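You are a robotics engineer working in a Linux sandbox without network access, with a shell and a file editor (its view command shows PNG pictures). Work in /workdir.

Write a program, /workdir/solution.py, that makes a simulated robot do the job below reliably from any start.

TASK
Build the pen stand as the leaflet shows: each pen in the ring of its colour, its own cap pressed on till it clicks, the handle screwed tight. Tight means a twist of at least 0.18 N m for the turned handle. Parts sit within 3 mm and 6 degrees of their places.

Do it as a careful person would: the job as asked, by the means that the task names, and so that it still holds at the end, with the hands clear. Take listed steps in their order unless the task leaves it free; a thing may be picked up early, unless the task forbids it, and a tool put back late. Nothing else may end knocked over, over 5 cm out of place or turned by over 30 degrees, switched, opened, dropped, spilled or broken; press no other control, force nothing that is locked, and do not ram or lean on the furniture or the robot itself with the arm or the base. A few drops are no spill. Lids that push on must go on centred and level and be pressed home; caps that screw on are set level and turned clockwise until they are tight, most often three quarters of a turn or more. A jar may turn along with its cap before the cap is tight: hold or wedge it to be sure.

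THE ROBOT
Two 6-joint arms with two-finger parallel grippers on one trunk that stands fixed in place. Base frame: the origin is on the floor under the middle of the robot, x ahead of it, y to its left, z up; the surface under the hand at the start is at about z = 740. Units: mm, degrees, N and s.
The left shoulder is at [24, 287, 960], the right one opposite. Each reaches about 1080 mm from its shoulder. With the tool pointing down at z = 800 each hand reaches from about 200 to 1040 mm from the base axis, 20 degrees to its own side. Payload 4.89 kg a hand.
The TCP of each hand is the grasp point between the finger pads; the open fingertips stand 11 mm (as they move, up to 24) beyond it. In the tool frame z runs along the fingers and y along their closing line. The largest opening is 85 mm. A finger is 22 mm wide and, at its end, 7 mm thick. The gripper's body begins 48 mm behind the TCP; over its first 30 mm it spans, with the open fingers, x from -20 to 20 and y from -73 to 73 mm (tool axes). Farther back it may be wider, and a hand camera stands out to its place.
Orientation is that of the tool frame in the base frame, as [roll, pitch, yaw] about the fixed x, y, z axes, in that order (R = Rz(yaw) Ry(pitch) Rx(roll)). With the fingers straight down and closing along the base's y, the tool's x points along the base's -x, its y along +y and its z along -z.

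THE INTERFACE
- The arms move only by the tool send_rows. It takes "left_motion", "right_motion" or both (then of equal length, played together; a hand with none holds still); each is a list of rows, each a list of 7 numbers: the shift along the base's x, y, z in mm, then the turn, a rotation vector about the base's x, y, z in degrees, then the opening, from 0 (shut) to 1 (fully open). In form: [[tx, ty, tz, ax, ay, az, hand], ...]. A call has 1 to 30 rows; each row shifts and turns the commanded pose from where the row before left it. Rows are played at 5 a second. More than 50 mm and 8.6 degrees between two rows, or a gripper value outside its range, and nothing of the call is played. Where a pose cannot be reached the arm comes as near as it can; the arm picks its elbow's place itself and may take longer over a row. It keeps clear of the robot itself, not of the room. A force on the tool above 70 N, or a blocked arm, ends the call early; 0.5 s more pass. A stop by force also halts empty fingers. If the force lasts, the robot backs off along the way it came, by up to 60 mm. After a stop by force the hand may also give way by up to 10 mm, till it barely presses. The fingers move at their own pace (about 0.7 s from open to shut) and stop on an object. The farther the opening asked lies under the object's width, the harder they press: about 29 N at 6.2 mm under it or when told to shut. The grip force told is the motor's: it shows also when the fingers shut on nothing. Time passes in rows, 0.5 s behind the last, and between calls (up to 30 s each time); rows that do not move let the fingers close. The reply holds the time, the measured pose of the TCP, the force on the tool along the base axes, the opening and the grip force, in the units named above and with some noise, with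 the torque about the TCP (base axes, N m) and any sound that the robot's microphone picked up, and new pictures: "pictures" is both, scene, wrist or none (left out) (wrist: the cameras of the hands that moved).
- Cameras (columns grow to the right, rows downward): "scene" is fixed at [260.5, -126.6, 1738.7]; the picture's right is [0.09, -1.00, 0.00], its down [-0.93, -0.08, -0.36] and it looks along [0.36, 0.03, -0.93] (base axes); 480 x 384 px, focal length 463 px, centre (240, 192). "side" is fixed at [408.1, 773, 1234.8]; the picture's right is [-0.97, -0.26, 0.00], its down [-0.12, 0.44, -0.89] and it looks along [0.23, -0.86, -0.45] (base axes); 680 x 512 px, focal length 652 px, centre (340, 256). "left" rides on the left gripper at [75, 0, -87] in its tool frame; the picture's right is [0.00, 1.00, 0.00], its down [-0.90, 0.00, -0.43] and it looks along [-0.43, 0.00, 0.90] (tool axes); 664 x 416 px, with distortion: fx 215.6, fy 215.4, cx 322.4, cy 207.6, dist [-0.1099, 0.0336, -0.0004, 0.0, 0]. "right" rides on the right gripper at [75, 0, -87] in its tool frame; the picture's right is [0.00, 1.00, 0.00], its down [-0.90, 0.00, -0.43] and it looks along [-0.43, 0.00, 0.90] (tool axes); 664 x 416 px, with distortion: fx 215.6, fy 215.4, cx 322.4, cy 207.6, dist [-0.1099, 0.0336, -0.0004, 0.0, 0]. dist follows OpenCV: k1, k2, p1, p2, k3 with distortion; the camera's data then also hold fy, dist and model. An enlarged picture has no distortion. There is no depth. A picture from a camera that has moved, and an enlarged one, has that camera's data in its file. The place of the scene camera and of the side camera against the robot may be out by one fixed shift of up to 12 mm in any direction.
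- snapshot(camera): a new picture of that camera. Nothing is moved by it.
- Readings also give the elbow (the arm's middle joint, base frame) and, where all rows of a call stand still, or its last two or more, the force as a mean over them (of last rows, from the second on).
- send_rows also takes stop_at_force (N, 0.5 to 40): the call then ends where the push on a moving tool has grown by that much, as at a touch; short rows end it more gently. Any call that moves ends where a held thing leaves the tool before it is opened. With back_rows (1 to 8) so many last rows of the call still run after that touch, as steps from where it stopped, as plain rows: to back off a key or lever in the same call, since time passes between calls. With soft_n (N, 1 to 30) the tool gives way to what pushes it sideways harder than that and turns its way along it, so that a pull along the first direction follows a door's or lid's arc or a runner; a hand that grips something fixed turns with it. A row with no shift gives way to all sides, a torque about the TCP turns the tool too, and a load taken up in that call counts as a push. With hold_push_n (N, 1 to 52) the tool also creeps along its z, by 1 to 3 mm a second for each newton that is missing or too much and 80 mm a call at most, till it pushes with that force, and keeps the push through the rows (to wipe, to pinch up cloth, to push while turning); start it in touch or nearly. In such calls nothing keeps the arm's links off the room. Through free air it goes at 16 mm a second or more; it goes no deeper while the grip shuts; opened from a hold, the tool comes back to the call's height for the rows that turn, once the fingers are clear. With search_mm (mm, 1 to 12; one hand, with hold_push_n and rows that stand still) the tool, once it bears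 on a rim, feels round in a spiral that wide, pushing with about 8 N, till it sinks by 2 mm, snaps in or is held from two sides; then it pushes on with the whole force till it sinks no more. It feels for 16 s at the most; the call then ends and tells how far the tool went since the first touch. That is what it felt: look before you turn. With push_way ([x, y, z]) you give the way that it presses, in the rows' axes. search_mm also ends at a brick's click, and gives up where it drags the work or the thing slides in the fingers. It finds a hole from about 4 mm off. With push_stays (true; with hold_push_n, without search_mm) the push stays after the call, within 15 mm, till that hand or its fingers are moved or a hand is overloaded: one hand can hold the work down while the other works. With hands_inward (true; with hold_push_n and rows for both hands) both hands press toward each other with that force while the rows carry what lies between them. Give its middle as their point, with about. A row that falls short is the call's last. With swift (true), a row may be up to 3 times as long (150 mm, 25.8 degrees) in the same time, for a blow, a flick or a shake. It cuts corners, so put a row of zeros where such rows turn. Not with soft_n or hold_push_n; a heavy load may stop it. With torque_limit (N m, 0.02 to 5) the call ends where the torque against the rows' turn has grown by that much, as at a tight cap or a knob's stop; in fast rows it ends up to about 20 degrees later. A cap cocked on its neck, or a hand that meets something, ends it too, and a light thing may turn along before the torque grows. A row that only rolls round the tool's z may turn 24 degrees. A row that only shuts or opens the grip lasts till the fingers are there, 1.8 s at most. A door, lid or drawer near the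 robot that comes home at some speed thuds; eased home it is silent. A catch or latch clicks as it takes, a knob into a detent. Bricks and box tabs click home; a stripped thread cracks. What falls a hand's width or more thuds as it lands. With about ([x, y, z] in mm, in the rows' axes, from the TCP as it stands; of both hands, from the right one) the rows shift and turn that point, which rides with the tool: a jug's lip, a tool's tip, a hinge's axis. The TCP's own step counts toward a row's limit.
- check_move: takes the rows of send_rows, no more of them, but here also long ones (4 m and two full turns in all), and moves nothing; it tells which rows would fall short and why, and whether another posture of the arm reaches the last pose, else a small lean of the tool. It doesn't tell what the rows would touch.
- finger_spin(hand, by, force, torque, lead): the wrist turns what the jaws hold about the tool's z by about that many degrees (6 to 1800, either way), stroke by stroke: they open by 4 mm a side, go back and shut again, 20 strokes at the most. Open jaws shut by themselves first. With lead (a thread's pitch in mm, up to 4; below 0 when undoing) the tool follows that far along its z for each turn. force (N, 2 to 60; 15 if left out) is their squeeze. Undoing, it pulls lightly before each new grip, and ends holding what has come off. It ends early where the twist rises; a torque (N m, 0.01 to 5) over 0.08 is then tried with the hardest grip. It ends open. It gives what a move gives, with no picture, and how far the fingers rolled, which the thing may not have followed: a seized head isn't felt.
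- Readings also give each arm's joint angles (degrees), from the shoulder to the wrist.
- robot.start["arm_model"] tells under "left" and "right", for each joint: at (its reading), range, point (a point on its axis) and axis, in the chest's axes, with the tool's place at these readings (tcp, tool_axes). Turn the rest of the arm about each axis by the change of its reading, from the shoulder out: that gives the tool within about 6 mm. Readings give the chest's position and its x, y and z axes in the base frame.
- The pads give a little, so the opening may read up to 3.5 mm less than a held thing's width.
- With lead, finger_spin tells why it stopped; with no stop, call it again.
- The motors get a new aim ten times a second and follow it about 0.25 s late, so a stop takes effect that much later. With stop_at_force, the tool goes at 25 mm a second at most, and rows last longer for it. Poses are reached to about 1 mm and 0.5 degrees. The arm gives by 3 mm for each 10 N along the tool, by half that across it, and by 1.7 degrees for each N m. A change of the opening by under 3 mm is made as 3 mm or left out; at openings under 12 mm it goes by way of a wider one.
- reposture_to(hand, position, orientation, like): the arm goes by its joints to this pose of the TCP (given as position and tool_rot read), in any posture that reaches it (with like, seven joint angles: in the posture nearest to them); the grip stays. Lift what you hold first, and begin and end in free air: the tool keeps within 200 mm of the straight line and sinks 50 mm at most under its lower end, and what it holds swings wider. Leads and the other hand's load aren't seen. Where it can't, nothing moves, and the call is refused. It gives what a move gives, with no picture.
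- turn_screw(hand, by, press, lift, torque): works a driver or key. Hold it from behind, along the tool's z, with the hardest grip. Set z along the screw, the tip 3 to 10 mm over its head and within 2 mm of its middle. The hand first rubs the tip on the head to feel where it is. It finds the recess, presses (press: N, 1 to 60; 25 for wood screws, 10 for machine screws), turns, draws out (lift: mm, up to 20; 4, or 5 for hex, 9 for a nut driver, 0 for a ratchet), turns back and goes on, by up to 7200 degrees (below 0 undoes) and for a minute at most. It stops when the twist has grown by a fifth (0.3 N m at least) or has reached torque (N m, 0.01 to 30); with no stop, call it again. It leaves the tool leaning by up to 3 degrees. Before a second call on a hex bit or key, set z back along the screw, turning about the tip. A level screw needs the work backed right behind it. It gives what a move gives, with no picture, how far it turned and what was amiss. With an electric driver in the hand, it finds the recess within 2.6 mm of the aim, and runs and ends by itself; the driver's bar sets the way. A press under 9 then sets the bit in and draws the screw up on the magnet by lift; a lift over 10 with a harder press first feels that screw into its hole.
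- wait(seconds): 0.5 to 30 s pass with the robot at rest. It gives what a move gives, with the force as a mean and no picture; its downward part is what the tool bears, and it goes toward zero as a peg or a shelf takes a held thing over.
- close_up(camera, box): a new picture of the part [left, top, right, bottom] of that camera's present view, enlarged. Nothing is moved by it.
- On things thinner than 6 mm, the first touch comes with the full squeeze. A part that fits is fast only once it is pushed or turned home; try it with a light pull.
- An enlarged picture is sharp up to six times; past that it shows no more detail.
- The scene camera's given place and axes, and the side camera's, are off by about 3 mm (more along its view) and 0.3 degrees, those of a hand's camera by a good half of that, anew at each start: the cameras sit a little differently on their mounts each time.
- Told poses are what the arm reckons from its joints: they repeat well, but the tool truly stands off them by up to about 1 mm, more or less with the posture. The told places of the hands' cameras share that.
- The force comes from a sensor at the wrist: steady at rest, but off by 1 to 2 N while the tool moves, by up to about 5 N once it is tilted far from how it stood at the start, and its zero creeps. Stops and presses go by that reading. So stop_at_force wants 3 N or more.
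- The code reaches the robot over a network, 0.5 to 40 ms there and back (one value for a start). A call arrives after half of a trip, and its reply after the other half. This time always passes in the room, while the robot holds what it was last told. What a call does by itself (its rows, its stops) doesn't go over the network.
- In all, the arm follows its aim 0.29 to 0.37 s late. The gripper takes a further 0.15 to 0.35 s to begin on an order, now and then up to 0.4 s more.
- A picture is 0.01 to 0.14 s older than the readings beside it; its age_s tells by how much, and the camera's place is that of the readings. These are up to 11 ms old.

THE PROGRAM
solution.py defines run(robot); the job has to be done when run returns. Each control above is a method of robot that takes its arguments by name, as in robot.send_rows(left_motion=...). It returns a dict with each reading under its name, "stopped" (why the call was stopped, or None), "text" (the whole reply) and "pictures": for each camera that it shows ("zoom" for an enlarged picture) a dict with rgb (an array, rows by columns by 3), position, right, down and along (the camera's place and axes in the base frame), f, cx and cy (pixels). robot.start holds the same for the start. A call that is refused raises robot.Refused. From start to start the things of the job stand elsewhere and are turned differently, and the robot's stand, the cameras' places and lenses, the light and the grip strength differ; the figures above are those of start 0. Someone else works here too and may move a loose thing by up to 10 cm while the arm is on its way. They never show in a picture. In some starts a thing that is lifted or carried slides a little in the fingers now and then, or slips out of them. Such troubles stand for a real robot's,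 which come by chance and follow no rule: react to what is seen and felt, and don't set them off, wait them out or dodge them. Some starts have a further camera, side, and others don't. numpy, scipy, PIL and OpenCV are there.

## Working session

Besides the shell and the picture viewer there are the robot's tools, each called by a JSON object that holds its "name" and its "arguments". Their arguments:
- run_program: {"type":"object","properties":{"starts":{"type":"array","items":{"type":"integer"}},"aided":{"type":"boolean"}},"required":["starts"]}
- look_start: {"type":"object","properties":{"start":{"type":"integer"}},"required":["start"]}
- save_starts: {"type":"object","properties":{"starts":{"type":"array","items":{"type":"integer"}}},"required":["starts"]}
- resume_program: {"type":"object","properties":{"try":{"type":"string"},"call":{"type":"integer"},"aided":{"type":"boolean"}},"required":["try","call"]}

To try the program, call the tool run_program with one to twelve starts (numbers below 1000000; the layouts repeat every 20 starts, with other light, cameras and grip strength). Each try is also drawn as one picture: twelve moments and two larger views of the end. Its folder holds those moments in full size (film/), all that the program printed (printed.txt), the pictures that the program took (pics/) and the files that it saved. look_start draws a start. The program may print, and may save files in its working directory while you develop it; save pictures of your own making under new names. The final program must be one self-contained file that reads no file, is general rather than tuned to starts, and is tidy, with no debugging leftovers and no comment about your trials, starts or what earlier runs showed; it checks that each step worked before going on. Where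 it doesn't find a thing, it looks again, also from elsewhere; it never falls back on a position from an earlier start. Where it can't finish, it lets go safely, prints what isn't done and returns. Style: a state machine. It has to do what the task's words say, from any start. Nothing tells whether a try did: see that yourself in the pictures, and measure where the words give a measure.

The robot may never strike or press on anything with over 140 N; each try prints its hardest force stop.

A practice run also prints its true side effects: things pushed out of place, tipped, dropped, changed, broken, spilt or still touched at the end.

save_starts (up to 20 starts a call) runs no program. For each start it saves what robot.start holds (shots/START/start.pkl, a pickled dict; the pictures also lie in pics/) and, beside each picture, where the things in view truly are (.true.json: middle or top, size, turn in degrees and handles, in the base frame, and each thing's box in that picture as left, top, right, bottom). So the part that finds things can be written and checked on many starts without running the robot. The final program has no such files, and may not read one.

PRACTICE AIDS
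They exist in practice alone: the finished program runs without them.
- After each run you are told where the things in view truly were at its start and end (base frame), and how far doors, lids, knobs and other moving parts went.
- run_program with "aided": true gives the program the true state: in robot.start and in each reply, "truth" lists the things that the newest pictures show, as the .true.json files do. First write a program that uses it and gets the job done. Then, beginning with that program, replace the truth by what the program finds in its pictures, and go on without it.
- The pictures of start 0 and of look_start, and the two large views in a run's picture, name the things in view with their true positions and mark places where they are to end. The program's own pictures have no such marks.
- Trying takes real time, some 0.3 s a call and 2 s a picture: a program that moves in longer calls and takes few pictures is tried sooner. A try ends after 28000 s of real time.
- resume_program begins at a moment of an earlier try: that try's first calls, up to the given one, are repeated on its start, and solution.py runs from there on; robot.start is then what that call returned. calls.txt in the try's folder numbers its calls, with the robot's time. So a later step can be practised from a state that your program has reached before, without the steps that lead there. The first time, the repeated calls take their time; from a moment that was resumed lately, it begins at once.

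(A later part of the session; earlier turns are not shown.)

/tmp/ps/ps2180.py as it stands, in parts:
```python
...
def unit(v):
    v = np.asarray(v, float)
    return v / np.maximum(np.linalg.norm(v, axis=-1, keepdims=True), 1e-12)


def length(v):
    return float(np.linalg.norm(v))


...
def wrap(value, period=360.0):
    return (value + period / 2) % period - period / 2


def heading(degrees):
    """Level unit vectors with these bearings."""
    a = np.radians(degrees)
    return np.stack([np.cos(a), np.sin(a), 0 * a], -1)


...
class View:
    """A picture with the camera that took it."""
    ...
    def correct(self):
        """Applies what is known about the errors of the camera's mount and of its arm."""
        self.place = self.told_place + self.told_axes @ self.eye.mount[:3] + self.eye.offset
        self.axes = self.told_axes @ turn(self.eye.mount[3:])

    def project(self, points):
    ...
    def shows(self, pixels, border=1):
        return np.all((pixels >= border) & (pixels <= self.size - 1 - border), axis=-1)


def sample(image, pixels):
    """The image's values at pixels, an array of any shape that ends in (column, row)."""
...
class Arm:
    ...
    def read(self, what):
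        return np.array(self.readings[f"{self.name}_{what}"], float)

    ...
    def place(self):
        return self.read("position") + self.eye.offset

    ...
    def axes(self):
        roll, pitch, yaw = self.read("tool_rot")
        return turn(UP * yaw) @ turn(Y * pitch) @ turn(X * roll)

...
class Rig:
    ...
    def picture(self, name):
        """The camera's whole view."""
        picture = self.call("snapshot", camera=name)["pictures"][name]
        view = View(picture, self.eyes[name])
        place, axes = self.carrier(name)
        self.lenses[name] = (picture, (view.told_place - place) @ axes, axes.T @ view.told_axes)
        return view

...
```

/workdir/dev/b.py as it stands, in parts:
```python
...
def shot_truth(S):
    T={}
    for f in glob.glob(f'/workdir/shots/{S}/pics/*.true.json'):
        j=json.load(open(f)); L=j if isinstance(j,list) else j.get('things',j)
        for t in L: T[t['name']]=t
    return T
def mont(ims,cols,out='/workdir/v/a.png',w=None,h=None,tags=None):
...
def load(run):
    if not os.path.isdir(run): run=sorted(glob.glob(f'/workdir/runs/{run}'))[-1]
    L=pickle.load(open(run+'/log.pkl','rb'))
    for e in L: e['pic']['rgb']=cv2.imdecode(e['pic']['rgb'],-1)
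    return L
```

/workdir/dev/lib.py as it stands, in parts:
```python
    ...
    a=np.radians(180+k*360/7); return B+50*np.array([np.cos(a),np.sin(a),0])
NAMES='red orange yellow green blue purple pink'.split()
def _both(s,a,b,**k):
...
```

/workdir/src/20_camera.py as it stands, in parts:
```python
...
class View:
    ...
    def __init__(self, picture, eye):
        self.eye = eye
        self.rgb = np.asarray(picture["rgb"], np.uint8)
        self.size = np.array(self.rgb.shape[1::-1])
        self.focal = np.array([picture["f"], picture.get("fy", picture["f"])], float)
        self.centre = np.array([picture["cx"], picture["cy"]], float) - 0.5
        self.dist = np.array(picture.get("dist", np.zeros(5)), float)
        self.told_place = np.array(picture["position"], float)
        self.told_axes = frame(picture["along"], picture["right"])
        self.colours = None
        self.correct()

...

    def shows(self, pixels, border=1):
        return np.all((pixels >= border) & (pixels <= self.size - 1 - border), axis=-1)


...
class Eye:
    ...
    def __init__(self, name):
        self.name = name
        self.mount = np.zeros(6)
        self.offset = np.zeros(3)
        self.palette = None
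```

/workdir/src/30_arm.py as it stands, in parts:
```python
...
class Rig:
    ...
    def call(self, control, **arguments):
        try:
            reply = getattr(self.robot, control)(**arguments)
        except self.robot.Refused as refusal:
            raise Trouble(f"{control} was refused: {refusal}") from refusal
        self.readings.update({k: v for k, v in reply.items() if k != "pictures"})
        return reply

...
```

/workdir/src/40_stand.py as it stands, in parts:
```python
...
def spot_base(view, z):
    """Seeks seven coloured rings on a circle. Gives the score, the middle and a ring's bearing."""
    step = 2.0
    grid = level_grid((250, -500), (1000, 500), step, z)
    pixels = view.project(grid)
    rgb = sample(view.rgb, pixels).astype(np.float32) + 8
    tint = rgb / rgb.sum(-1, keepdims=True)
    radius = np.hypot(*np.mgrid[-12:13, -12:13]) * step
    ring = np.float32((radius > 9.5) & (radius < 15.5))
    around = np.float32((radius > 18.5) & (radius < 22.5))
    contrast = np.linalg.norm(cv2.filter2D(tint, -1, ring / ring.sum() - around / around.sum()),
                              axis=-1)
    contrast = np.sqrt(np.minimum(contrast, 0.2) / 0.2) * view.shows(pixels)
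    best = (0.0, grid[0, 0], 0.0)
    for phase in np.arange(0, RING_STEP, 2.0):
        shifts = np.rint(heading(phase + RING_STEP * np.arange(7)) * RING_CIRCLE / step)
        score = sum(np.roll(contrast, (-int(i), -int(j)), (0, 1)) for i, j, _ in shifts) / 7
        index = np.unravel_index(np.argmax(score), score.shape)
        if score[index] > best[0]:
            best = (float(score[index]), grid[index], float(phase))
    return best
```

View /workdir/v/a.png

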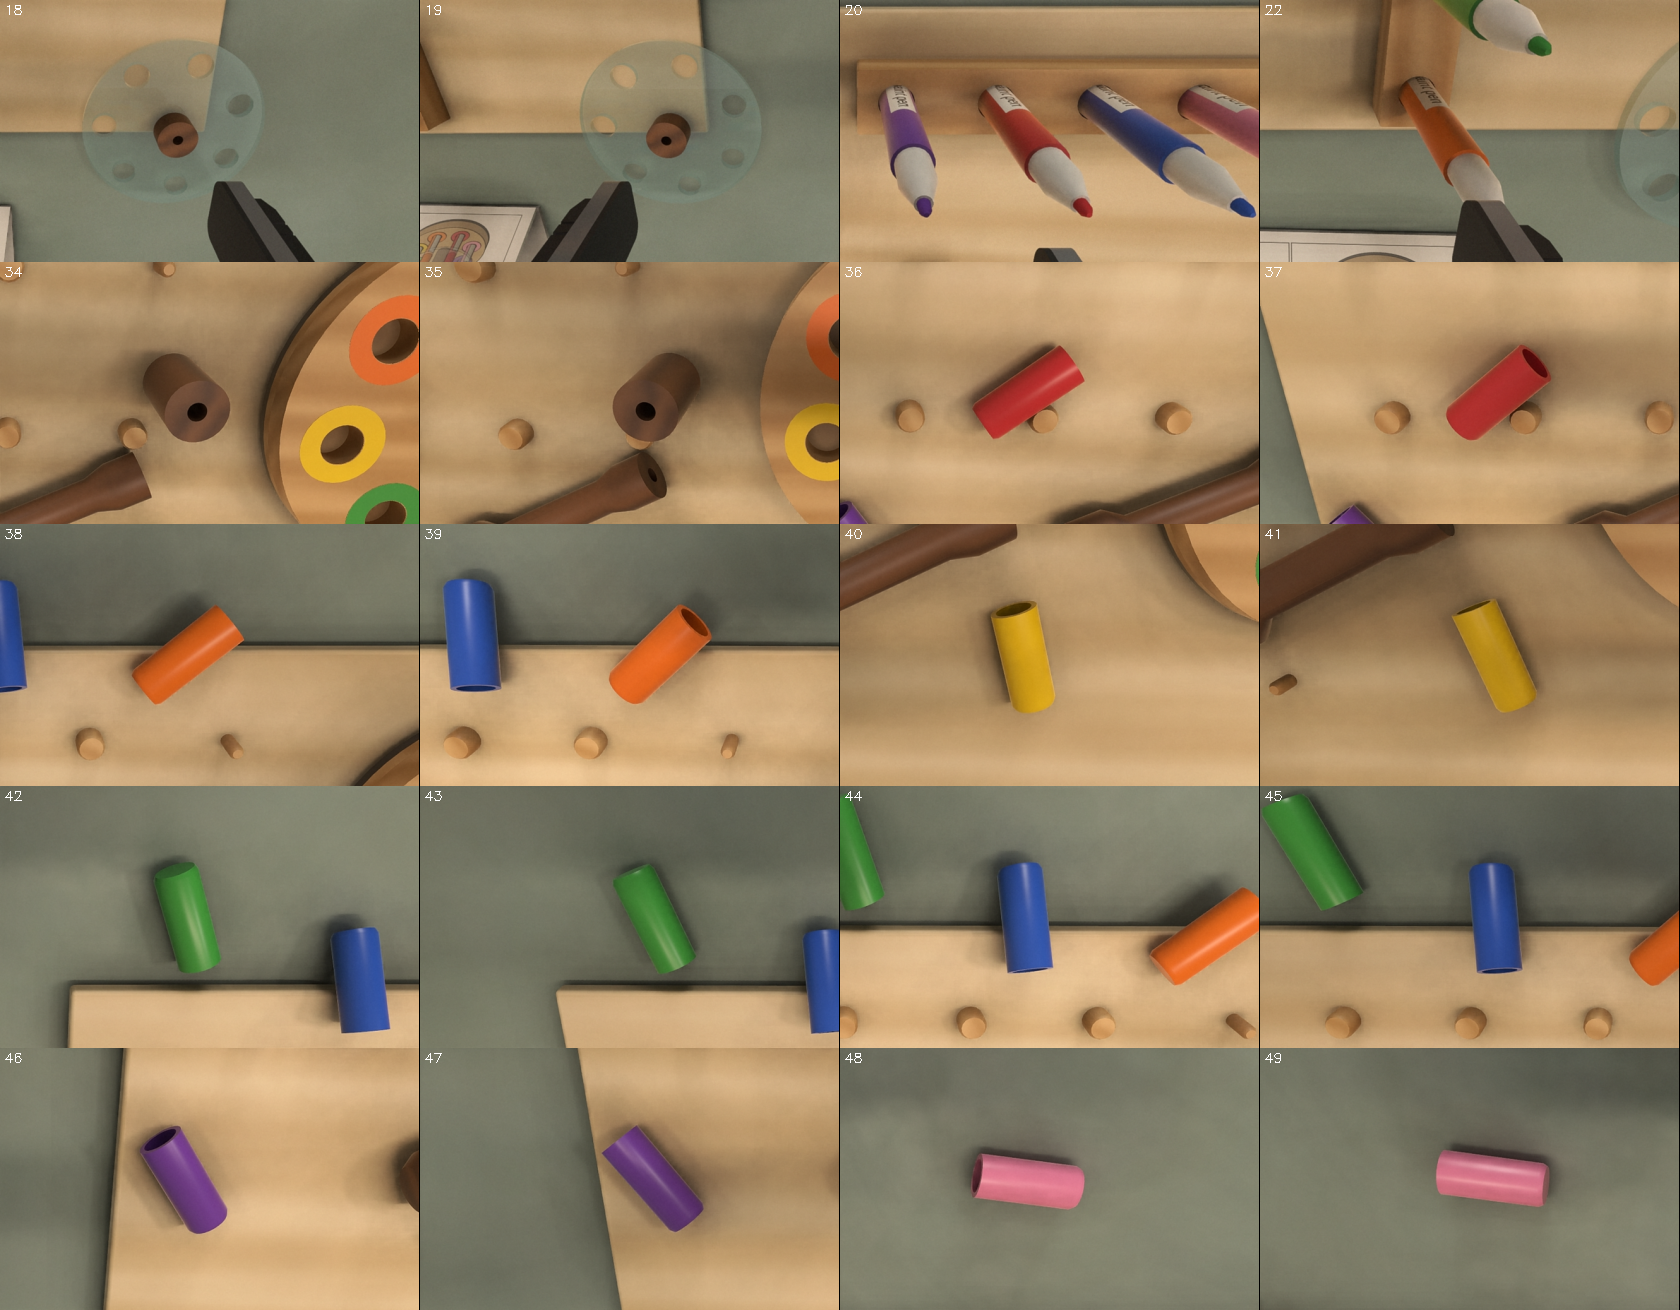

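```bash
cd /workdir; cat >> src/40_stand.py <<'E'


def tint_of(rgb):
    rgb = np.asarray(rgb, np.float32) + 2
    return rgb / rgb.sum(-1, keepdims=True)


def steps_in(profiles, span):
    """Where each row falls from 1 to 0, in samples, and how cleanly it does so."""
    total = np.pad(np.cumsum(profiles, 1), ((0, 0), (1, 0)))
    inside = total[:, span:-span] - total[:, :-2 * span]
    outside = total[:, 2 * span:] - total[:, span:-span]
    best, rows = np.argmax(inside - outside, 1), np.arange(len(profiles))
    inside, outside = inside[rows, best], outside[rows, best]
    return best + inside + outside - 0.5, (inside - outside) / span


class Base:
    """The pose of the base: the middle of its top face, and the bearing of ring 0."""

    def __init__(self, centre, phase):
        self.centre = np.array(centre, float)
        self.phase = float(phase)

    def rings(self):
        return self.centre + RING_CIRCLE * heading(self.phase + RING_STEP * np.arange(7))

    def corners(self):
        return self.centre + BASE_RADIUS * heading(np.arange(0, 360, 30))

    def ring_colours(self, view):
        spokes = heading(np.arange(0, 360, 10))
        pixels = view.project(self.rings()[:, None] + 12.7 * spokes)
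        return np.median(sample(view.rgb, pixels), axis=1)

    def ring_edges(self, view, covers=()):
        """Points on the rings' rims, as ring numbers and rays in the camera's axes."""
        spokes, radii = heading(np.arange(0, 360, 8)), np.arange(10.0, 24.1, 0.25)
        numbers, edges = [], []
        for number, middle in enumerate(self.rings()):
            points = middle + spokes[:, None] * radii[:, None]
            pixels = view.project(points)
            free = view.shows(pixels).all(1)
            for part in covers:
                free &= ~part.hides(view, points[:, 8::16], 1.5).any(1)
            if free.sum() < 6:
                continue
            tint = tint_of(sample(view.rgb, pixels[free]))
            ring, wood = np.median(tint[:, 10:18], (0, 1)), np.median(tint[:, 40:46], (0, 1))
            if length(ring - wood) < 0.035:
                continue
            share = np.clip((tint - wood) @ (ring - wood) / length(ring - wood) ** 2, 0, 1)
            index, clean = steps_in(share, 6)
            found = middle + spokes[free] * (radii[0] + 0.25 * index)[:, None]
            edges.extend(found[clean > 0.55])
            numbers.extend([number] * int(np.sum(clean > 0.55)))
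        rays = (np.reshape(edges, (-1, 3)) - view.place) @ view.axes
        return np.array(numbers, int), unit(rays)

    def fitted(self, views, covers=(), calibrate=False):
        """The base as these views show it, or None. Calibrating also corrects their camera."""
        base, eye = self, views[0].eye
        for _ in range(3):
            edges = [base.ring_edges(view, covers) for view in views]

            def misses(p):
                if calibrate:
                    eye.mount = p[5:].copy()
                rings, result = Base(p[:3], p[3]).rings(), []
                for view, (numbers, rays) in zip(views, edges):
                    view.correct()
                    rays = rays @ view.axes.T
                    points = view.place + rays * ((p[2] - view.place[2]) / rays[:, 2:])
                    result.append(np.linalg.norm(points - rings[numbers], axis=1) - p[4])
                return np.concatenate(result)

            def costs(p):
                expected = [(p[2] - self.centre[2]) * (0.3 if calibrate else 30),
                            (p[4] - RING_RADIUS) * 10]
                mount = p[5:] * np.repeat([1.0, 12.0], 3) if calibrate else []
                return np.concatenate([np.tanh(misses(p) / 3) * 3, expected, mount])

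            if len({n for numbers, _ in edges for n in numbers}) < 4:
                return None
            guess = np.concatenate([base.centre, [base.phase, RING_RADIUS],
                                    eye.mount if calibrate else []])
            weights = robust_weights(misses(guess), 0.4, len(costs(guess)))
            best = least_squares(lambda p: costs(p) * weights, guess, method="lm").x
            good = np.abs(misses(best)) < 0.8
            base = Base(best[:3], best[3])
        return base if good.sum() > 50 and good.mean() > 0.7 else None


def robust_weights(misses, least, count):
    """Weights that mute stray misses, padded with ones up to count."""
    limit = max(least, 2.5 * float(np.median(np.abs(misses))))
    return np.pad(1 / np.sqrt(1 + (misses / limit) ** 4), (0, count - len(misses)),
                  constant_values=1.0)
E
cat >> dev/b.py <<'E'
def calibrated(run):
    """loads a survey run with calibrated cameras"""
    L=load(run); eyes={n:Eye(n) for n in ('left','right','scene')}
    for e in L: e['v']=View(e['pic'],eyes[e['cam']])
    _,B,ph=spot_base(L[0]['v'],775); out={}
    for n in ('left','right'):
        vs=[e['v'] for e in L if e['tag']=='cal' and e['cam']==n]
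        out[n]=Base(B,ph).fitted(vs,calibrate=True)
    mid=(out['left'].centre+out['right'].centre)/2
    for n in out: eyes[n].offset=mid-out[n].centre
    for e in L: e['v'].correct()
    return L,eyes,Base(mid,(out['left'].phase+out['right'].phase)/2),out
E
cat > dev/t.py <<'E'
from b import *
import time
for S in (1,3,14,15,16,18):
    t=time.time(); L,eyes,base,out=calibrated(f'015_start{S}')
    B=np.array(shot_truth(S)['purple paint pen']['centre'])+[55,-112,-37]
    for n in out:
        print(S,n,out[n].centre-B,'%.2f'%(out[n].phase-25.714),eyes[n].mount,'%.1f'%(time.time()-t))
        print('     ',*[(base.fitted([e['v']]).centre-base.centre)[:2] for e in L if e['cam']==n and e['tag']=='cal'])
E
python dev/t.py
```

```text
1 left [-0.04 -0.01  0.52] -0.10 [-0.46 -0.44  0.29 -0.02  0.05  0.01] 1.2
      [0.   0.07] [0.15 0.17] [ 0.05 -0.02] [-0.12  0.01] [ 0.03 -0.2 ] [-0.12 -0.04]
1 right [-0.73  0.13  0.59] 0.31 [-0.01 -0.98 -3.59  0.07 -0.07 -0.02] 1.5
      [ 0.02 -0.14] [-0.03 -0.13] [-0.   -0.03] [-0.19 -0.01] [0.03 0.13] [0.2  0.22]
3 left [0.17 0.3  0.56] 0.07 [-0.46 -2.36 -2.56 -0.02 -0.04 -0.05] 1.1
      [ 0.18 -0.2 ] [-0.23  0.04] [-0.02  0.04] [0.15 0.11] [-0.39  0.19] [ 0.81 -0.41]
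3 right [-0.09  0.25  1.16] 0.19 [ 1.08 -0.79 -0.65  0.02 -0.06 -0.06] 1.5
      [ 0.1 -0.1] [0.06 0.17] [0.03 0.  ] [-0.07 -0.12] [0.14 0.04] [-0.33 -0.03]
14 left [ 0.56 -0.18  1.25] -0.03 [ 0.02 -1.76  2.83  0.04 -0.12 -0.06] 1.2
      [0.08 0.06] [-0.03 -0.18] [-0.1   0.03] [0.05 0.06] [-0.09  0.01] [0.08 0.03]
14 right [-0.25 -0.17  1.44] 0.11 [1.34 1.13 0.3  0.02 0.02 0.  ] 1.6
      [-0.  0.] [ 0.   -0.02] [ 0.03 -0.03] [-0.02  0.05]
15 left [ 0.55 -0.13  1.68] 0.06 [-1.61 -3.09 -2.1  -0.1  -0.    0.01] 0.9
      [-0.05  0.1 ] [-0.01  0.1 ] [-0.07 -0.28] [-0.15  0.2 ] [-0.03 -0.08] [ 0.31 -0.09]
15 right [ 0.63 -0.39  1.15] -0.07 [-1.44 -1.73  1.29  0.03  0.    0.02] 1.1
      [ 0.05 -0.04] [-0.03  0.11] [-0.03 -0.03] [ 0.01 -0.04]
16 left [-0.14 -0.48  0.96] 0.25 [-0.55 -1.56  2.17  0.02 -0.19 -0.08] 1.1
      [ 0.15 -0.08] [-0.21 -0.01] [-0.15  0.05] [0.23 0.11] [-0.11  0.06] [ 0.12 -0.13]
16 right [ 0.81 -0.02  0.88] -0.15 [-0.01  1.27  0.44 -0.03 -0.03 -0.02] 1.4
      [-0.14  0.02] [ 0.01 -0.17] [0.08 0.02] [-0.06  0.11] [0.17 0.02] [-0.05  0.01]
18 left [0.07 0.22 1.35] 0.01 [ 0.13  0.28 -1.59 -0.14  0.05  0.  ] 1.0
      [-0.01 -0.09] [-0.14  0.11] [ 0.01 -0.03] [0.03 0.02] [-0.11  0.12] [ 0.23 -0.1 ]
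18 right [ 0.16 -0.37  1.61] 0.01 [-1.1   0.06  0.43  0.08 -0.01  0.01] 1.2
      [ 0.2  -0.26] [-0.18  0.13] [-0.07 -0.09] [-0.12 -0.12] [0.09 0.06] [0.2  0.34]
```

```bash
cd /workdir; cat > dev/t.py <<'E'
from b import *
NAMES='red orange yellow green blue purple pink'.split()
D={}
for S in (1,3,14,15,16,18):
    L,eyes,base,out=calibrated(f'015_start{S}'); T=shot_truth(S)
    for cam in ('left','right'):
        cal=[e['v'] for e in L if e['tag']=='cal' and e['cam']==cam]
        rc=np.roll(np.median([base.ring_colours(v) for v in cal],0),-3,0)
        print(S,cam[0],*[str(c.astype(int).tolist()).replace(' ','') for c in rc])
        D[S,cam]=rc
ref=np.exp(np.mean([np.log(v) for v in D.values()],0)); print(np.rint(ref).tolist())
for k,v in D.items():
    d=np.log(v/ref); g=d.mean(0); r=d-g; r-=r.mean(1,keepdims=True); print(k,np.exp(g),'%.3f %.3f'%(r.std(),np.abs(r).max()))
# the shots: range of gains
for S in range(20):
    st=pickle.load(open(f'/workdir/shots/{S}/start.pkl','rb')); o=[]
    for c in ('left','right'):
        v=View(st['pictures'][c],Eye(c)); s,p,ph=spot_base(v,776); rc=np.roll(Base(p,ph).ring_colours(v),-3,0); o.append(np.exp(np.median(np.log(rc/ref),0)))
    print(S,*o,end=' | ')
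E
python dev/t.py
```

```text
1 l [177,67,64] [201,104,51] [200,161,43] [75,142,65] [68,89,159] [112,75,140] [205,128,144]
1 r [162,61,60] [183,89,44] [202,160,48] [79,144,69] [72,94,162] [107,68,130] [193,113,130]
3 l [167,64,63] [195,96,49] [199,154,39] [70,130,60] [61,80,150] [102,64,123] [197,116,136]
3 r [145,53,51] [161,75,35] [182,140,37] [74,127,61] [63,84,144] [100,62,114] [176,100,114]
14 l [202,69,68] [236,117,54] [235,185,45] [83,151,70] [72,94,171] [121,76,146] [228,133,157]
14 r [201,69,65] [229,110,50] [247,196,54] [98,169,80] [87,107,186] [129,81,150] [235,136,153]
15 l [133,46,44] [152,73,34] [148,115,27] [53,99,43] [47,61,112] [78,47,92] [156,91,102]
15 r [135,44,42] [143,65,30] [160,121,35] [69,113,58] [62,76,129] [85,56,98] [166,92,106]
16 l [177,63,58] [208,99,45] [208,161,37] [74,131,58] [64,84,147] [110,67,123] [206,121,134]
16 r [169,57,54] [189,88,40] [197,152,42] [78,138,62] [71,89,152] [109,66,123] [204,116,129]
18 l [186,70,64] [215,104,51] [226,173,41] [82,143,63] [74,89,158] [114,73,125] [216,122,135]
18 r [142,52,48] [153,74,35] [182,144,38] [67,125,54] [60,79,133] [93,59,107] [172,99,109]
[[165.0, 59.0, 56.0], [187.0, 90.0, 43.0], [197.0, 154.0, 40.0], [75.0, 133.0, 62.0], [66.0, 85.0, 149.0], [104.0, 66.0, 122.0], [195.0, 113.0, 128.0]]
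(1, 'left') [1.05 1.1  1.12] 0.009 0.020
(1, 'right') [1.02 1.04 1.09] 0.023 0.070
(3, 'left') [0.99 1.01 1.04] 0.019 0.045
(3, 'right') [0.93 0.91 0.92] 0.013 0.027
(14, 'left') [1.17 1.18 1.19] 0.018 0.048
(14, 'right') [1.25 1.24 1.24] 0.019 0.049
(15, 'left') [0.76 0.76 0.75] 0.026 0.065
(15, 'right') [0.85 0.81 0.83] 0.031 0.061
(16, 'left') [1.04 1.04 1.  ] 0.020 0.058
(16, 'right') [1.04 1.01 1.  ] 0.016 0.046
(18, 'left') [1.12 1.11 1.07] 0.024 0.048
(18, 'right') [0.89 0.9  0.88] 0.012 0.028
0 [1.   1.06 1.08] [1.06 1.03 1.  ] | 1 [1.19 1.26 1.3 ] [1.39 1.45 1.51] | 2 [1.2  1.32 1.19] [1.3  1.4  1.32] | 3 [1.24 1.26 1.26] [1.16 1.16 1.17] | 4 [1.25 1.26 1.17] [1.11 1.09 1.03] | 5 [1.03 0.88 0.87] [1.17 1.15 1.04] | 6 [1.12 1.15 1.15] [1.   1.03 1.03] | 7 [1.12 0.96 0.87] [1.04 1.05 1.  ] | 8 [1.13 1.06 1.04] [1.23 1.24 1.13] | 9 [1.29 1.29 1.27] [1.13 1.11 1.06] | 10 [1.15 1.23 1.17] [1.19 1.2  1.2 ] | 11 [1.05 0.89 0.87] [1.26 1.13 1.1 ] | 12 [1.1  1.05 0.99] [1.05 0.96 0.9 ] | 13 [1.02 0.97 0.94] [1.06 1.01 0.89] | 14 [1.3  1.28 1.2 ] [1.34 1.23 1.42] | 15 [0.87 0.8  0.76] [1.1  1.13 1.1 ] | 16 [1.03 0.99 0.91] [1.27 1.2  1.1 ] | 17 [1.12 1.11 1.07] [1.32 1.34 1.33] | 18 [1.26 1.17 1.03] [1.15 1.14 1.11] | 19 [1.3  1.34 1.22] [1.19 1.12 1.03] | 
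```

```bash
cd /workdir; python -c "import matplotlib; print(matplotlib.__version__)"; cat > dev/t.py <<'E'
from b import *
NAMES='red orange yellow green blue purple pink'.split()
REF=np.array([[165,59,56],[187,90,43],[197,154,40],[75,133,62],[66,85,149],[104,66,122],[195,113,128.]])
D={}
rng=np.random.default_rng(0)
def add(k,v,P,g):
    px=v.project(P); ok=v.shows(px); c=sample(v.rgb,px[ok])/g; D.setdefault(k,[]).append(c)
for S in (1,3,14,15,16,18):
    L,eyes,base,out=calibrated(f'015_start{S}'); T=shot_truth(S); B=base.centre; G={}
    for cam in ('left','right'):
        cal=[e['v'] for e in L if e['tag']=='cal' and e['cam']==cam]
        rc=np.roll(np.median([base.ring_colours(v) for v in cal],0),-3,0); G[cam]=np.exp(np.log(rc/REF).mean(0))
    for e in L:
        if e['cam']=='scene': continue
        v=e['v']; g=G[e['cam']]; t=T.get(e['tag'])
        if t and ('cap' in t['name'] or 'sleeve' in t['name']):
            c=np.array(t['centre']); a=heading(t['yaw']+90.) if t['tilt']>45 else UP; s=unit(np.cross(a,v.place-c)); r=7 if 'cap' in t['name'] else 10
            if abs(t['tilt']-90)<3 or t['tilt']<3: add(t['name'].split()[0],v,c+rng.uniform(-17,17,(300,1))*a+rng.uniform(-r,r,(300,1))*s,g)
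        if e['tag']=='cal':
            add('base',v,B+heading(rng.uniform(0,360,100))*rng.uniform(15,30,(100,1)),g)
        if e['tag'] in('survey','red paint pen') and e['cam']=='left':
            add('rack',v,B+[-69,100,-6]+rng.uniform(0,1,(100,3))*[3,200,0],g)
            add('board',v,B+[-96,-100,-25]+rng.uniform(0,1,(100,3))*[10,300,0],g)
            add('table',v,B+[-140,0,-36]+rng.uniform(0,1,(100,3))*[25,400,0],g)
col={n:tuple(REF[i]*1.2) for i,n in enumerate(NAMES)}; col.update(wooden=(120,60,20),base=(0,0,0),rack=(0,200,200),board=(150,150,150),table=(0,90,0))
im=np.full((800,1600,3),255,np.uint8)
for k,c in D.items():
    c=np.vstack(c)+2; t=c/c.sum(1,keepdims=True); u=t[:,0]-t[:,1]; w=(t[:,0]+t[:,1])/2-t[:,2]; br=c.mean(1)
    print(k,len(c),'u',np.percentile(u,[2,50,98]),'w',np.percentile(w,[2,50,98]),'br',np.percentile(br,[2,50,98]))
    for i in rng.permutation(len(c))[:2500]:
        cv2.circle(im,(int(300+u[i]*900),int(450-w[i]*900)),1,col[k],-1); cv2.circle(im,(int(1050+u[i]*1000),int(790-br[i]*3.5)),1,col[k],-1) if k in('wooden','base','rack','board','table','orange','red') else 0
for x in np.arange(-.3,.6,.1): cv2.putText(im,'%.1f'%x,(int(290+x*900),795),0,.4,(0,0,0)); cv2.putText(im,'%.1f'%x,(0,int(455-x*900)),0,.4,(0,0,0)); cv2.putText(im,'%.1f'%x,(int(1040+x*1000),795),0,.4,(0,0,0)) if x>-.15 else 0
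for y in range(20,220,20): cv2.putText(im,str(y),(880,int(795-y*3.5)),0,.4,(0,0,0))
cv2.imwrite('v/a.png',im[:,:,::-1])
E
python dev/t.py
```

```text
base 6800 u [0.09 0.12 0.15] w [0.14 0.18 0.21] br [ 82.94 120.71 150.42]
rack 3328 u [0.04 0.12 0.23] w [-0.01  0.17  0.2 ] br [ 64.72 107.19 153.9 ]
board 2882 u [0.02 0.07 0.09] w [0.06 0.12 0.14] br [ 77.26 134.95 172.51]
table 1663 u [-0.01 -0.    0.01] w [0.03 0.04 0.05] br [ 94.22 118.78 139.29]
blue 1800 u [-0.11 -0.08  0.  ] w [-0.32 -0.27 -0.08] br [ 44.46  78.83 139.72]
wooden 2400 u [0.11 0.14 0.19] w [0.12 0.17 0.23] br [36.15 64.5  96.11]
red 3000 u [0.23 0.47 0.58] w [0.13 0.24 0.31] br [ 34.85  78.34 123.7 ]
orange 2400 u [0.21 0.34 0.37] w [0.2  0.36 0.39] br [ 71.38 103.12 156.28]
yellow 3000 u [0.09 0.12 0.15] w [0.26 0.39 0.43] br [ 63.01 113.13 152.64]
green 1800 u [-0.31 -0.26 -0.09] w [0.1  0.17 0.19] br [ 49.05  78.63 136.3 ]
purple 2400 u [0.08 0.15 0.18] w [-0.18 -0.15 -0.06] br [ 49.64  81.87 132.72]
pink 3000 u [0.14 0.2  0.24] w [0.03 0.06 0.09] br [ 70.92 148.24 184.07]Traceback (most recent call last):
  File "<string>", line 1, in <module>
    import matplotlib; print(matplotlib.__version__)
    ^^^^^^^^^^^^^^^^^
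ModuleNotFoundError: No module named 'matplotlib'
```

View /workdir/v/a.png

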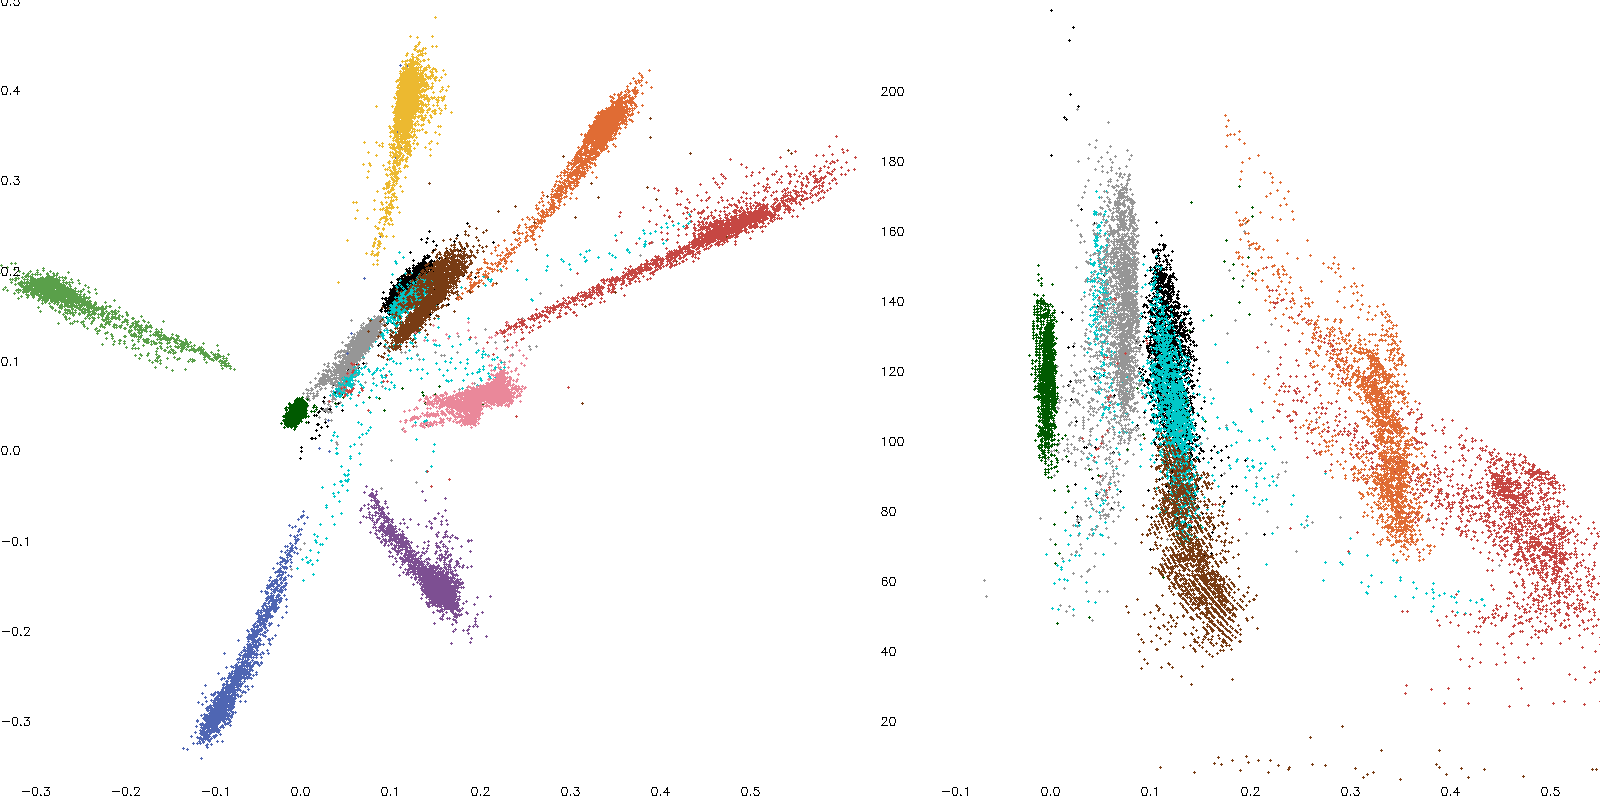

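```bash
cd /workdir; cat > src/25_colour.py <<'E'


# ------------------------------------------------------------------ colours

# The rings in white light; a camera's white balance is learnt from them.
RING_RGB = {"red": (165, 59, 56), "orange": (187, 90, 43), "yellow": (197, 154, 40),
            "green": (75, 133, 62), "blue": (66, 85, 149), "purple": (104, 66, 122),
            "pink": (195, 113, 128)}
COLOURS = list(RING_RGB)

# Ranges of hue, saturation and brightness, as balanced_tones measures them.
TONES = {"red": ((18, 37), (0.30, 2), (14, 999)), "orange": ((38, 59), (0.33, 2), (25, 999)),
         "yellow": ((63, 92), (0.26, 2), (25, 999)), "green": ((120, 178), (0.12, 2), (20, 999)),
         "blue": ((234, 278), (0.14, 2), (20, 999)), "purple": ((292, 348), (0.11, 2), (20, 999)),
         "pink": ((-12, 27), (0.11, 0.31), (45, 999)), "brown": ((25, 55), (0.13, 0.36), (14, 105)),
         "wood": ((45, 75), (0.08, 0.3), (50, 999)), "white": ((-400, 400), (-1, 0.09), (125, 999))}


def tint_of(rgb):
    rgb = np.asarray(rgb, np.float32) + 2
    return rgb / rgb.sum(-1, keepdims=True)


def balanced_tones(rgb, gains):
    """Hue, saturation and brightness after white balance."""
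    rgb = np.asarray(rgb, np.float32) / np.float32(gains)
    red, green, blue = np.moveaxis(tint_of(rgb), -1, 0)
    u, w = red - green, (red + green) / 2 - blue
    return np.degrees(np.arctan2(w, u)), np.hypot(u, w), rgb.mean(-1)


def likeness(tones, colour):
    """From 0 to 1: how surely these tones have the colour."""
    hue, saturation, brightness = tones
    hues, saturations, brightnesses = TONES[colour]
    margins = [(hues[1] - hues[0]) / 2 - np.abs(wrap(hue - np.float32(np.mean(hues)))),
               np.minimum(saturation - saturations[0], saturations[1] - saturation) * 80,
               np.minimum(brightness - brightnesses[0], brightnesses[1] - brightness) / 5]
    return np.clip(np.min(margins, axis=0) / 5 + 0.5, 0, 1).astype(np.float32)


def name_rings(rgb):
    """The colour of each ring, and the camera's gains, from the rings' values in a picture."""
    known = np.log(list(RING_RGB.values()))
    gains = np.exp(np.mean(np.log(rgb + 1.0) - known, axis=0))
    misfit = np.linalg.norm(tint_of(rgb / gains)[:, None] - tint_of(np.exp(known)), axis=-1)
    return [COLOURS[i] for i in linear_sum_assignment(misfit)[1]], gains
E
python - <<'E'
import re
s=open('/workdir/src/40_stand.py').read()
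s=s.replace('''def tint_of(rgb):
    rgb = np.asarray(rgb, np.float32) + 2
    return rgb / rgb.sum(-1, keepdims=True)


''','')
s=s.replace('''    rgb = sample(view.rgb, pixels).astype(np.float32) + 8
    tint = rgb / rgb.sum(-1, keepdims=True)
''','''    tint = tint_of(sample(view.rgb, pixels) + 6.0)
''')
open('/workdir/src/40_stand.py','w').write(s)
s=open('/workdir/src/20_camera.py').read()
s=s.replace("        self.colours = None\n","        self.tones = None\n").replace("self.palette = None","self.gains = np.ones(3)")
s=s.replace('''    def shows(self''','''    def mask(self, colour):
        """How surely each pixel has the colour."""
        if self.tones is None:
            self.tones = balanced_tones(cv2.GaussianBlur(np.float32(self.rgb), (0, 0), 0.6),
                                        self.eye.gains)
        return likeness(self.tones, colour)

    def shows(self''')
open('/workdir/src/20_camera.py','w').write(s)
s=open('/workdir/dev/b.py').read()
s=s.replace("        out[n]=Base(B,ph).fitted(vs,calibrate=True)\n","        out[n]=Base(B,ph).fitted(vs,calibrate=True); names,eyes[n].gains=name_rings(np.median([out[n].ring_colours(v) for v in vs],0))\n")
s+='''
def paint(v,extra=('brown',)):
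    im=np.zeros(v.rgb.shape,np.float32)+v.rgb.mean(-1,keepdims=True)*.25
    pal=dict(RING_RGB,brown=(200,200,200),wood=(90,80,40),white=(0,200,200))
    for c in (*COLOURS,*extra):
        m=v.mask(c)[...,None]; im=im*(1-m)+m*np.minimum(np.array(pal[c])*1.27,255)
    return im.astype(np.uint8)
'''
open('/workdir/dev/b.py','w').write(s)
E
cat > dev/t.py <<'E'
from b import *
ims=[]
for S,idx in ((1,(15,-1)),(14,(15,)),(15,(4,)),(16,(31,35))):
    L,eyes,base,out=calibrated(f'015_start{S}')
    if S==1: idx=(15,[i for i,e in enumerate(L) if e['tag']=='survey'][5])
    for i in idx: ims+=[L[i]['v'].rgb[:330],paint(L[i]['v'])[:330]]
mont(ims,2)
E
python dev/t.py
```

```text
(no output)
```

View /workdir/v/a.png

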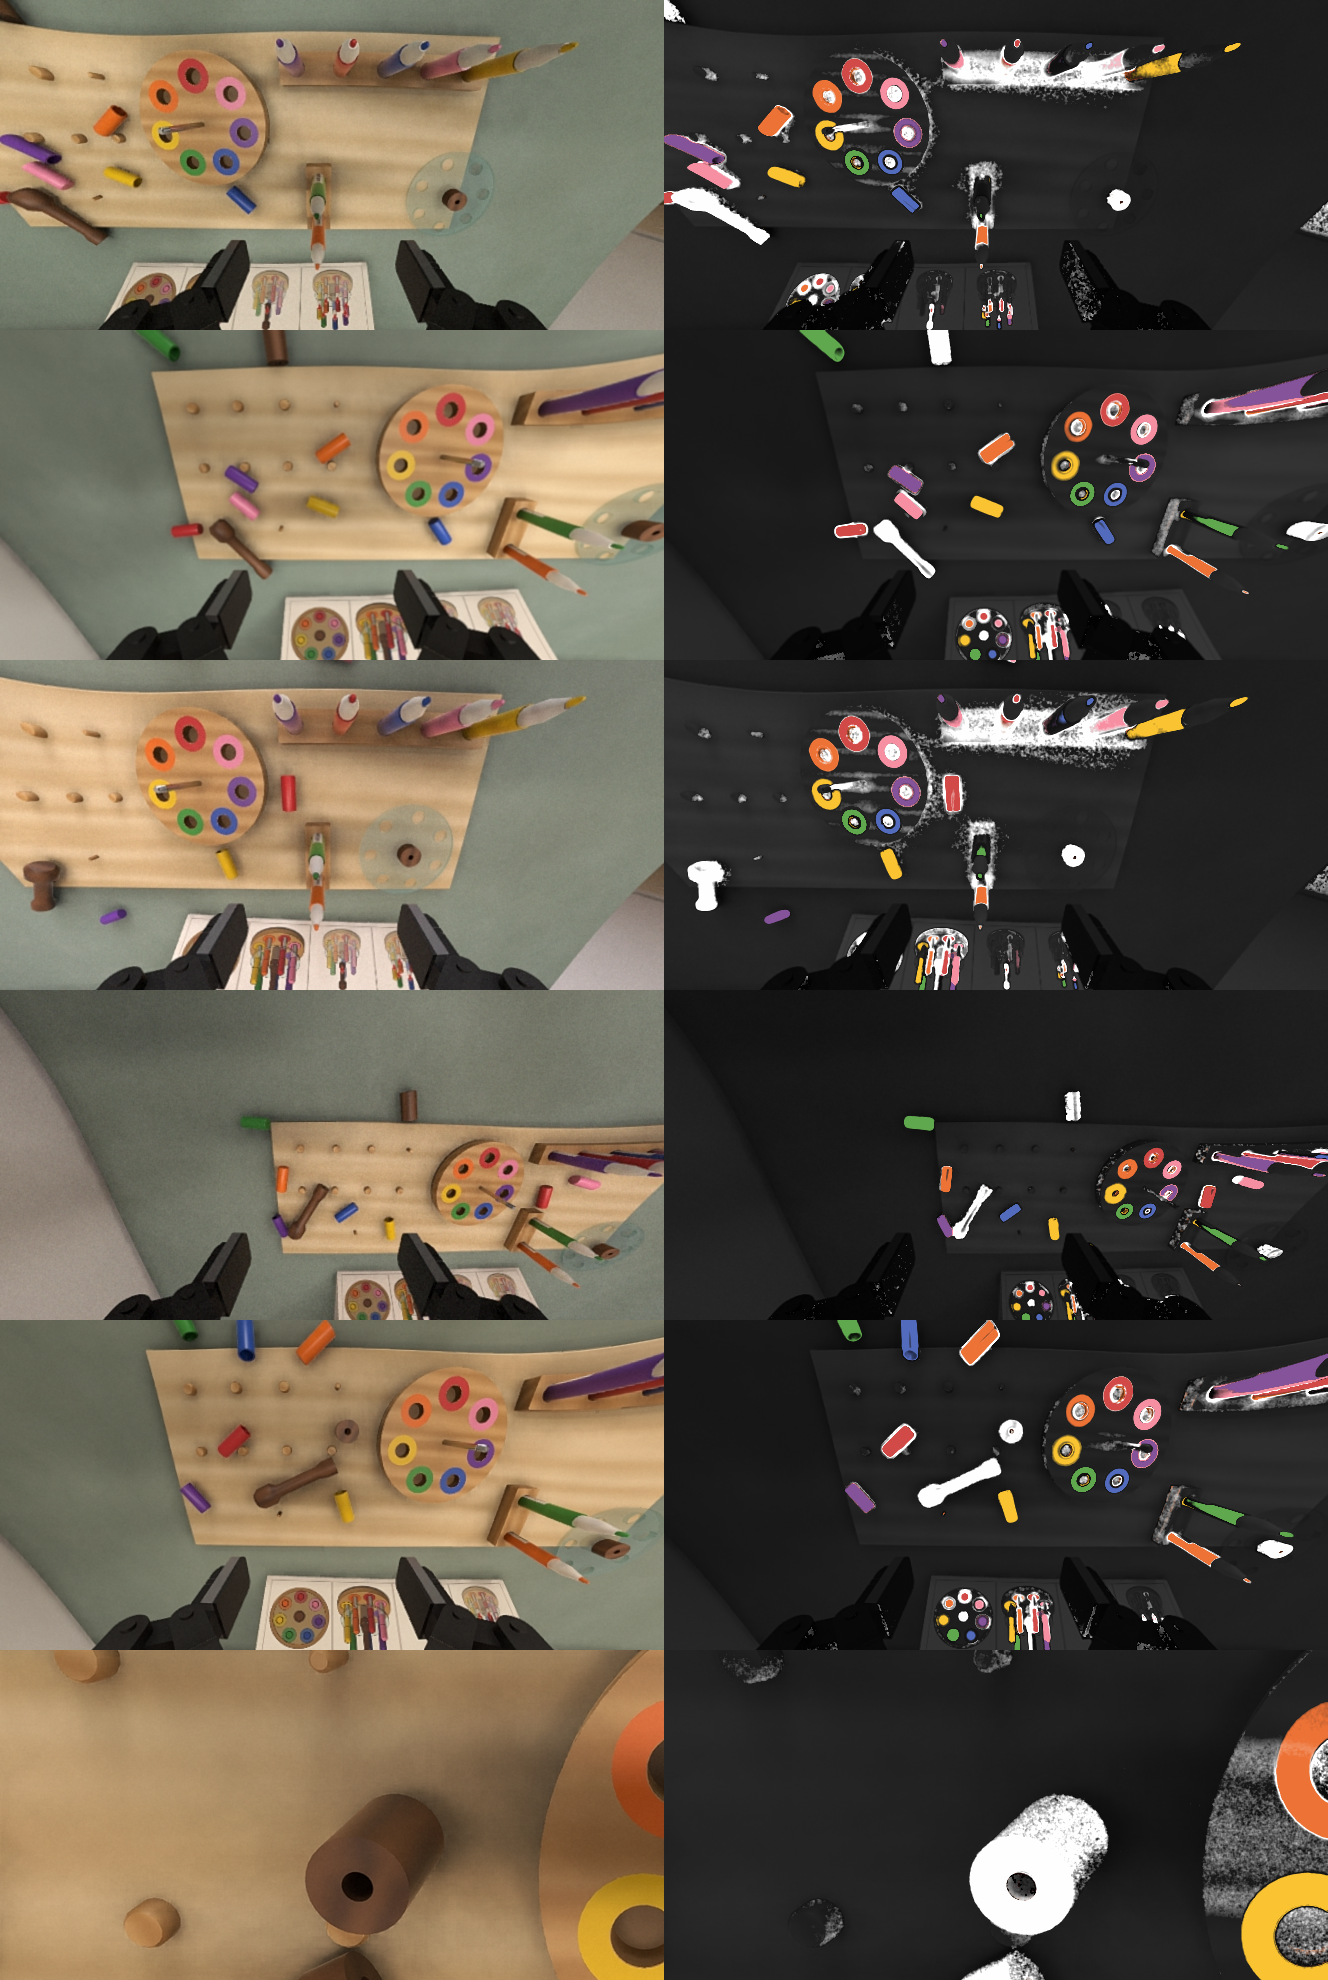

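```bash
cd /workdir; cat >> dev/b.py <<'E'
def rect(v,o,ex,ey,xr,yr,s=4,grid=10,lab=20):
    xs=np.arange(xr[0]*s,xr[1]*s)/s; ys=np.arange(yr[1]*s,yr[0]*s,-1)/s
    P=np.array(o,float)+xs[None,:,None]*np.array(ex,float)+ys[:,None,None]*np.array(ey,float)
    im=sample(v.rgb,v.project(P)).copy()
    if grid:
        o2=im.copy()
        for x in range(int(np.ceil(xr[0]/grid))*grid,xr[1],grid): cv2.line(o2,(int((x-xr[0])*s),0),(int((x-xr[0])*s),len(ys)),(255,255,255),1)
        for y in range(int(np.ceil(yr[0]/grid))*grid,yr[1],grid): cv2.line(o2,(0,int((yr[1]-y)*s)),(len(xs),int((yr[1]-y)*s)),(255,255,255),1)
        im=cv2.addWeighted(im,.8,o2,.2,0)
        for x in range(int(np.ceil(xr[0]/lab))*lab,xr[1],lab): cv2.putText(im,str(x),(int((x-xr[0])*s)+1,10),0,.35,(0,0,255),1)
        for y in range(int(np.ceil(yr[0]/lab))*lab,yr[1],lab): cv2.putText(im,str(y),(0,int((yr[1]-y)*s)-1),0,.35,(0,0,255),1)
    return im
def stack(ims,out='/workdir/v/a.png'):
    w=max(i.shape[1] for i in ims); cv2.imwrite(out,np.vstack([np.pad(i,((0,3),(0,w-i.shape[1]),(0,0))) for i in ims])[:,:,::-1])
E
cat > dev/t.py <<'E'
from b import *
L,eyes,base,out=calibrated('015_start16'); B=base.centre
bl=lambda a,b:cv2.addWeighted(a,.5,b,.5,0)
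a=rect(L[31]['v'],B+[0,0,-16],Y,X,(-350,-60),(-110,160),3)
b=rect(L[32]['v'],B+[0,0,-16],Y,X,(-350,-60),(-110,160),3)
c=rect(L[16]['v'],B+[0,0,-3],Y,X,(60,350),(-110,160),3)
d=rect(L[15]['v'],B+[0,0,-3],Y,X,(60,350),(-110,160),3)
stack([np.hstack([bl(a,b),bl(c,d)])])
E
python dev/t.py
```

```text
(no output)
```

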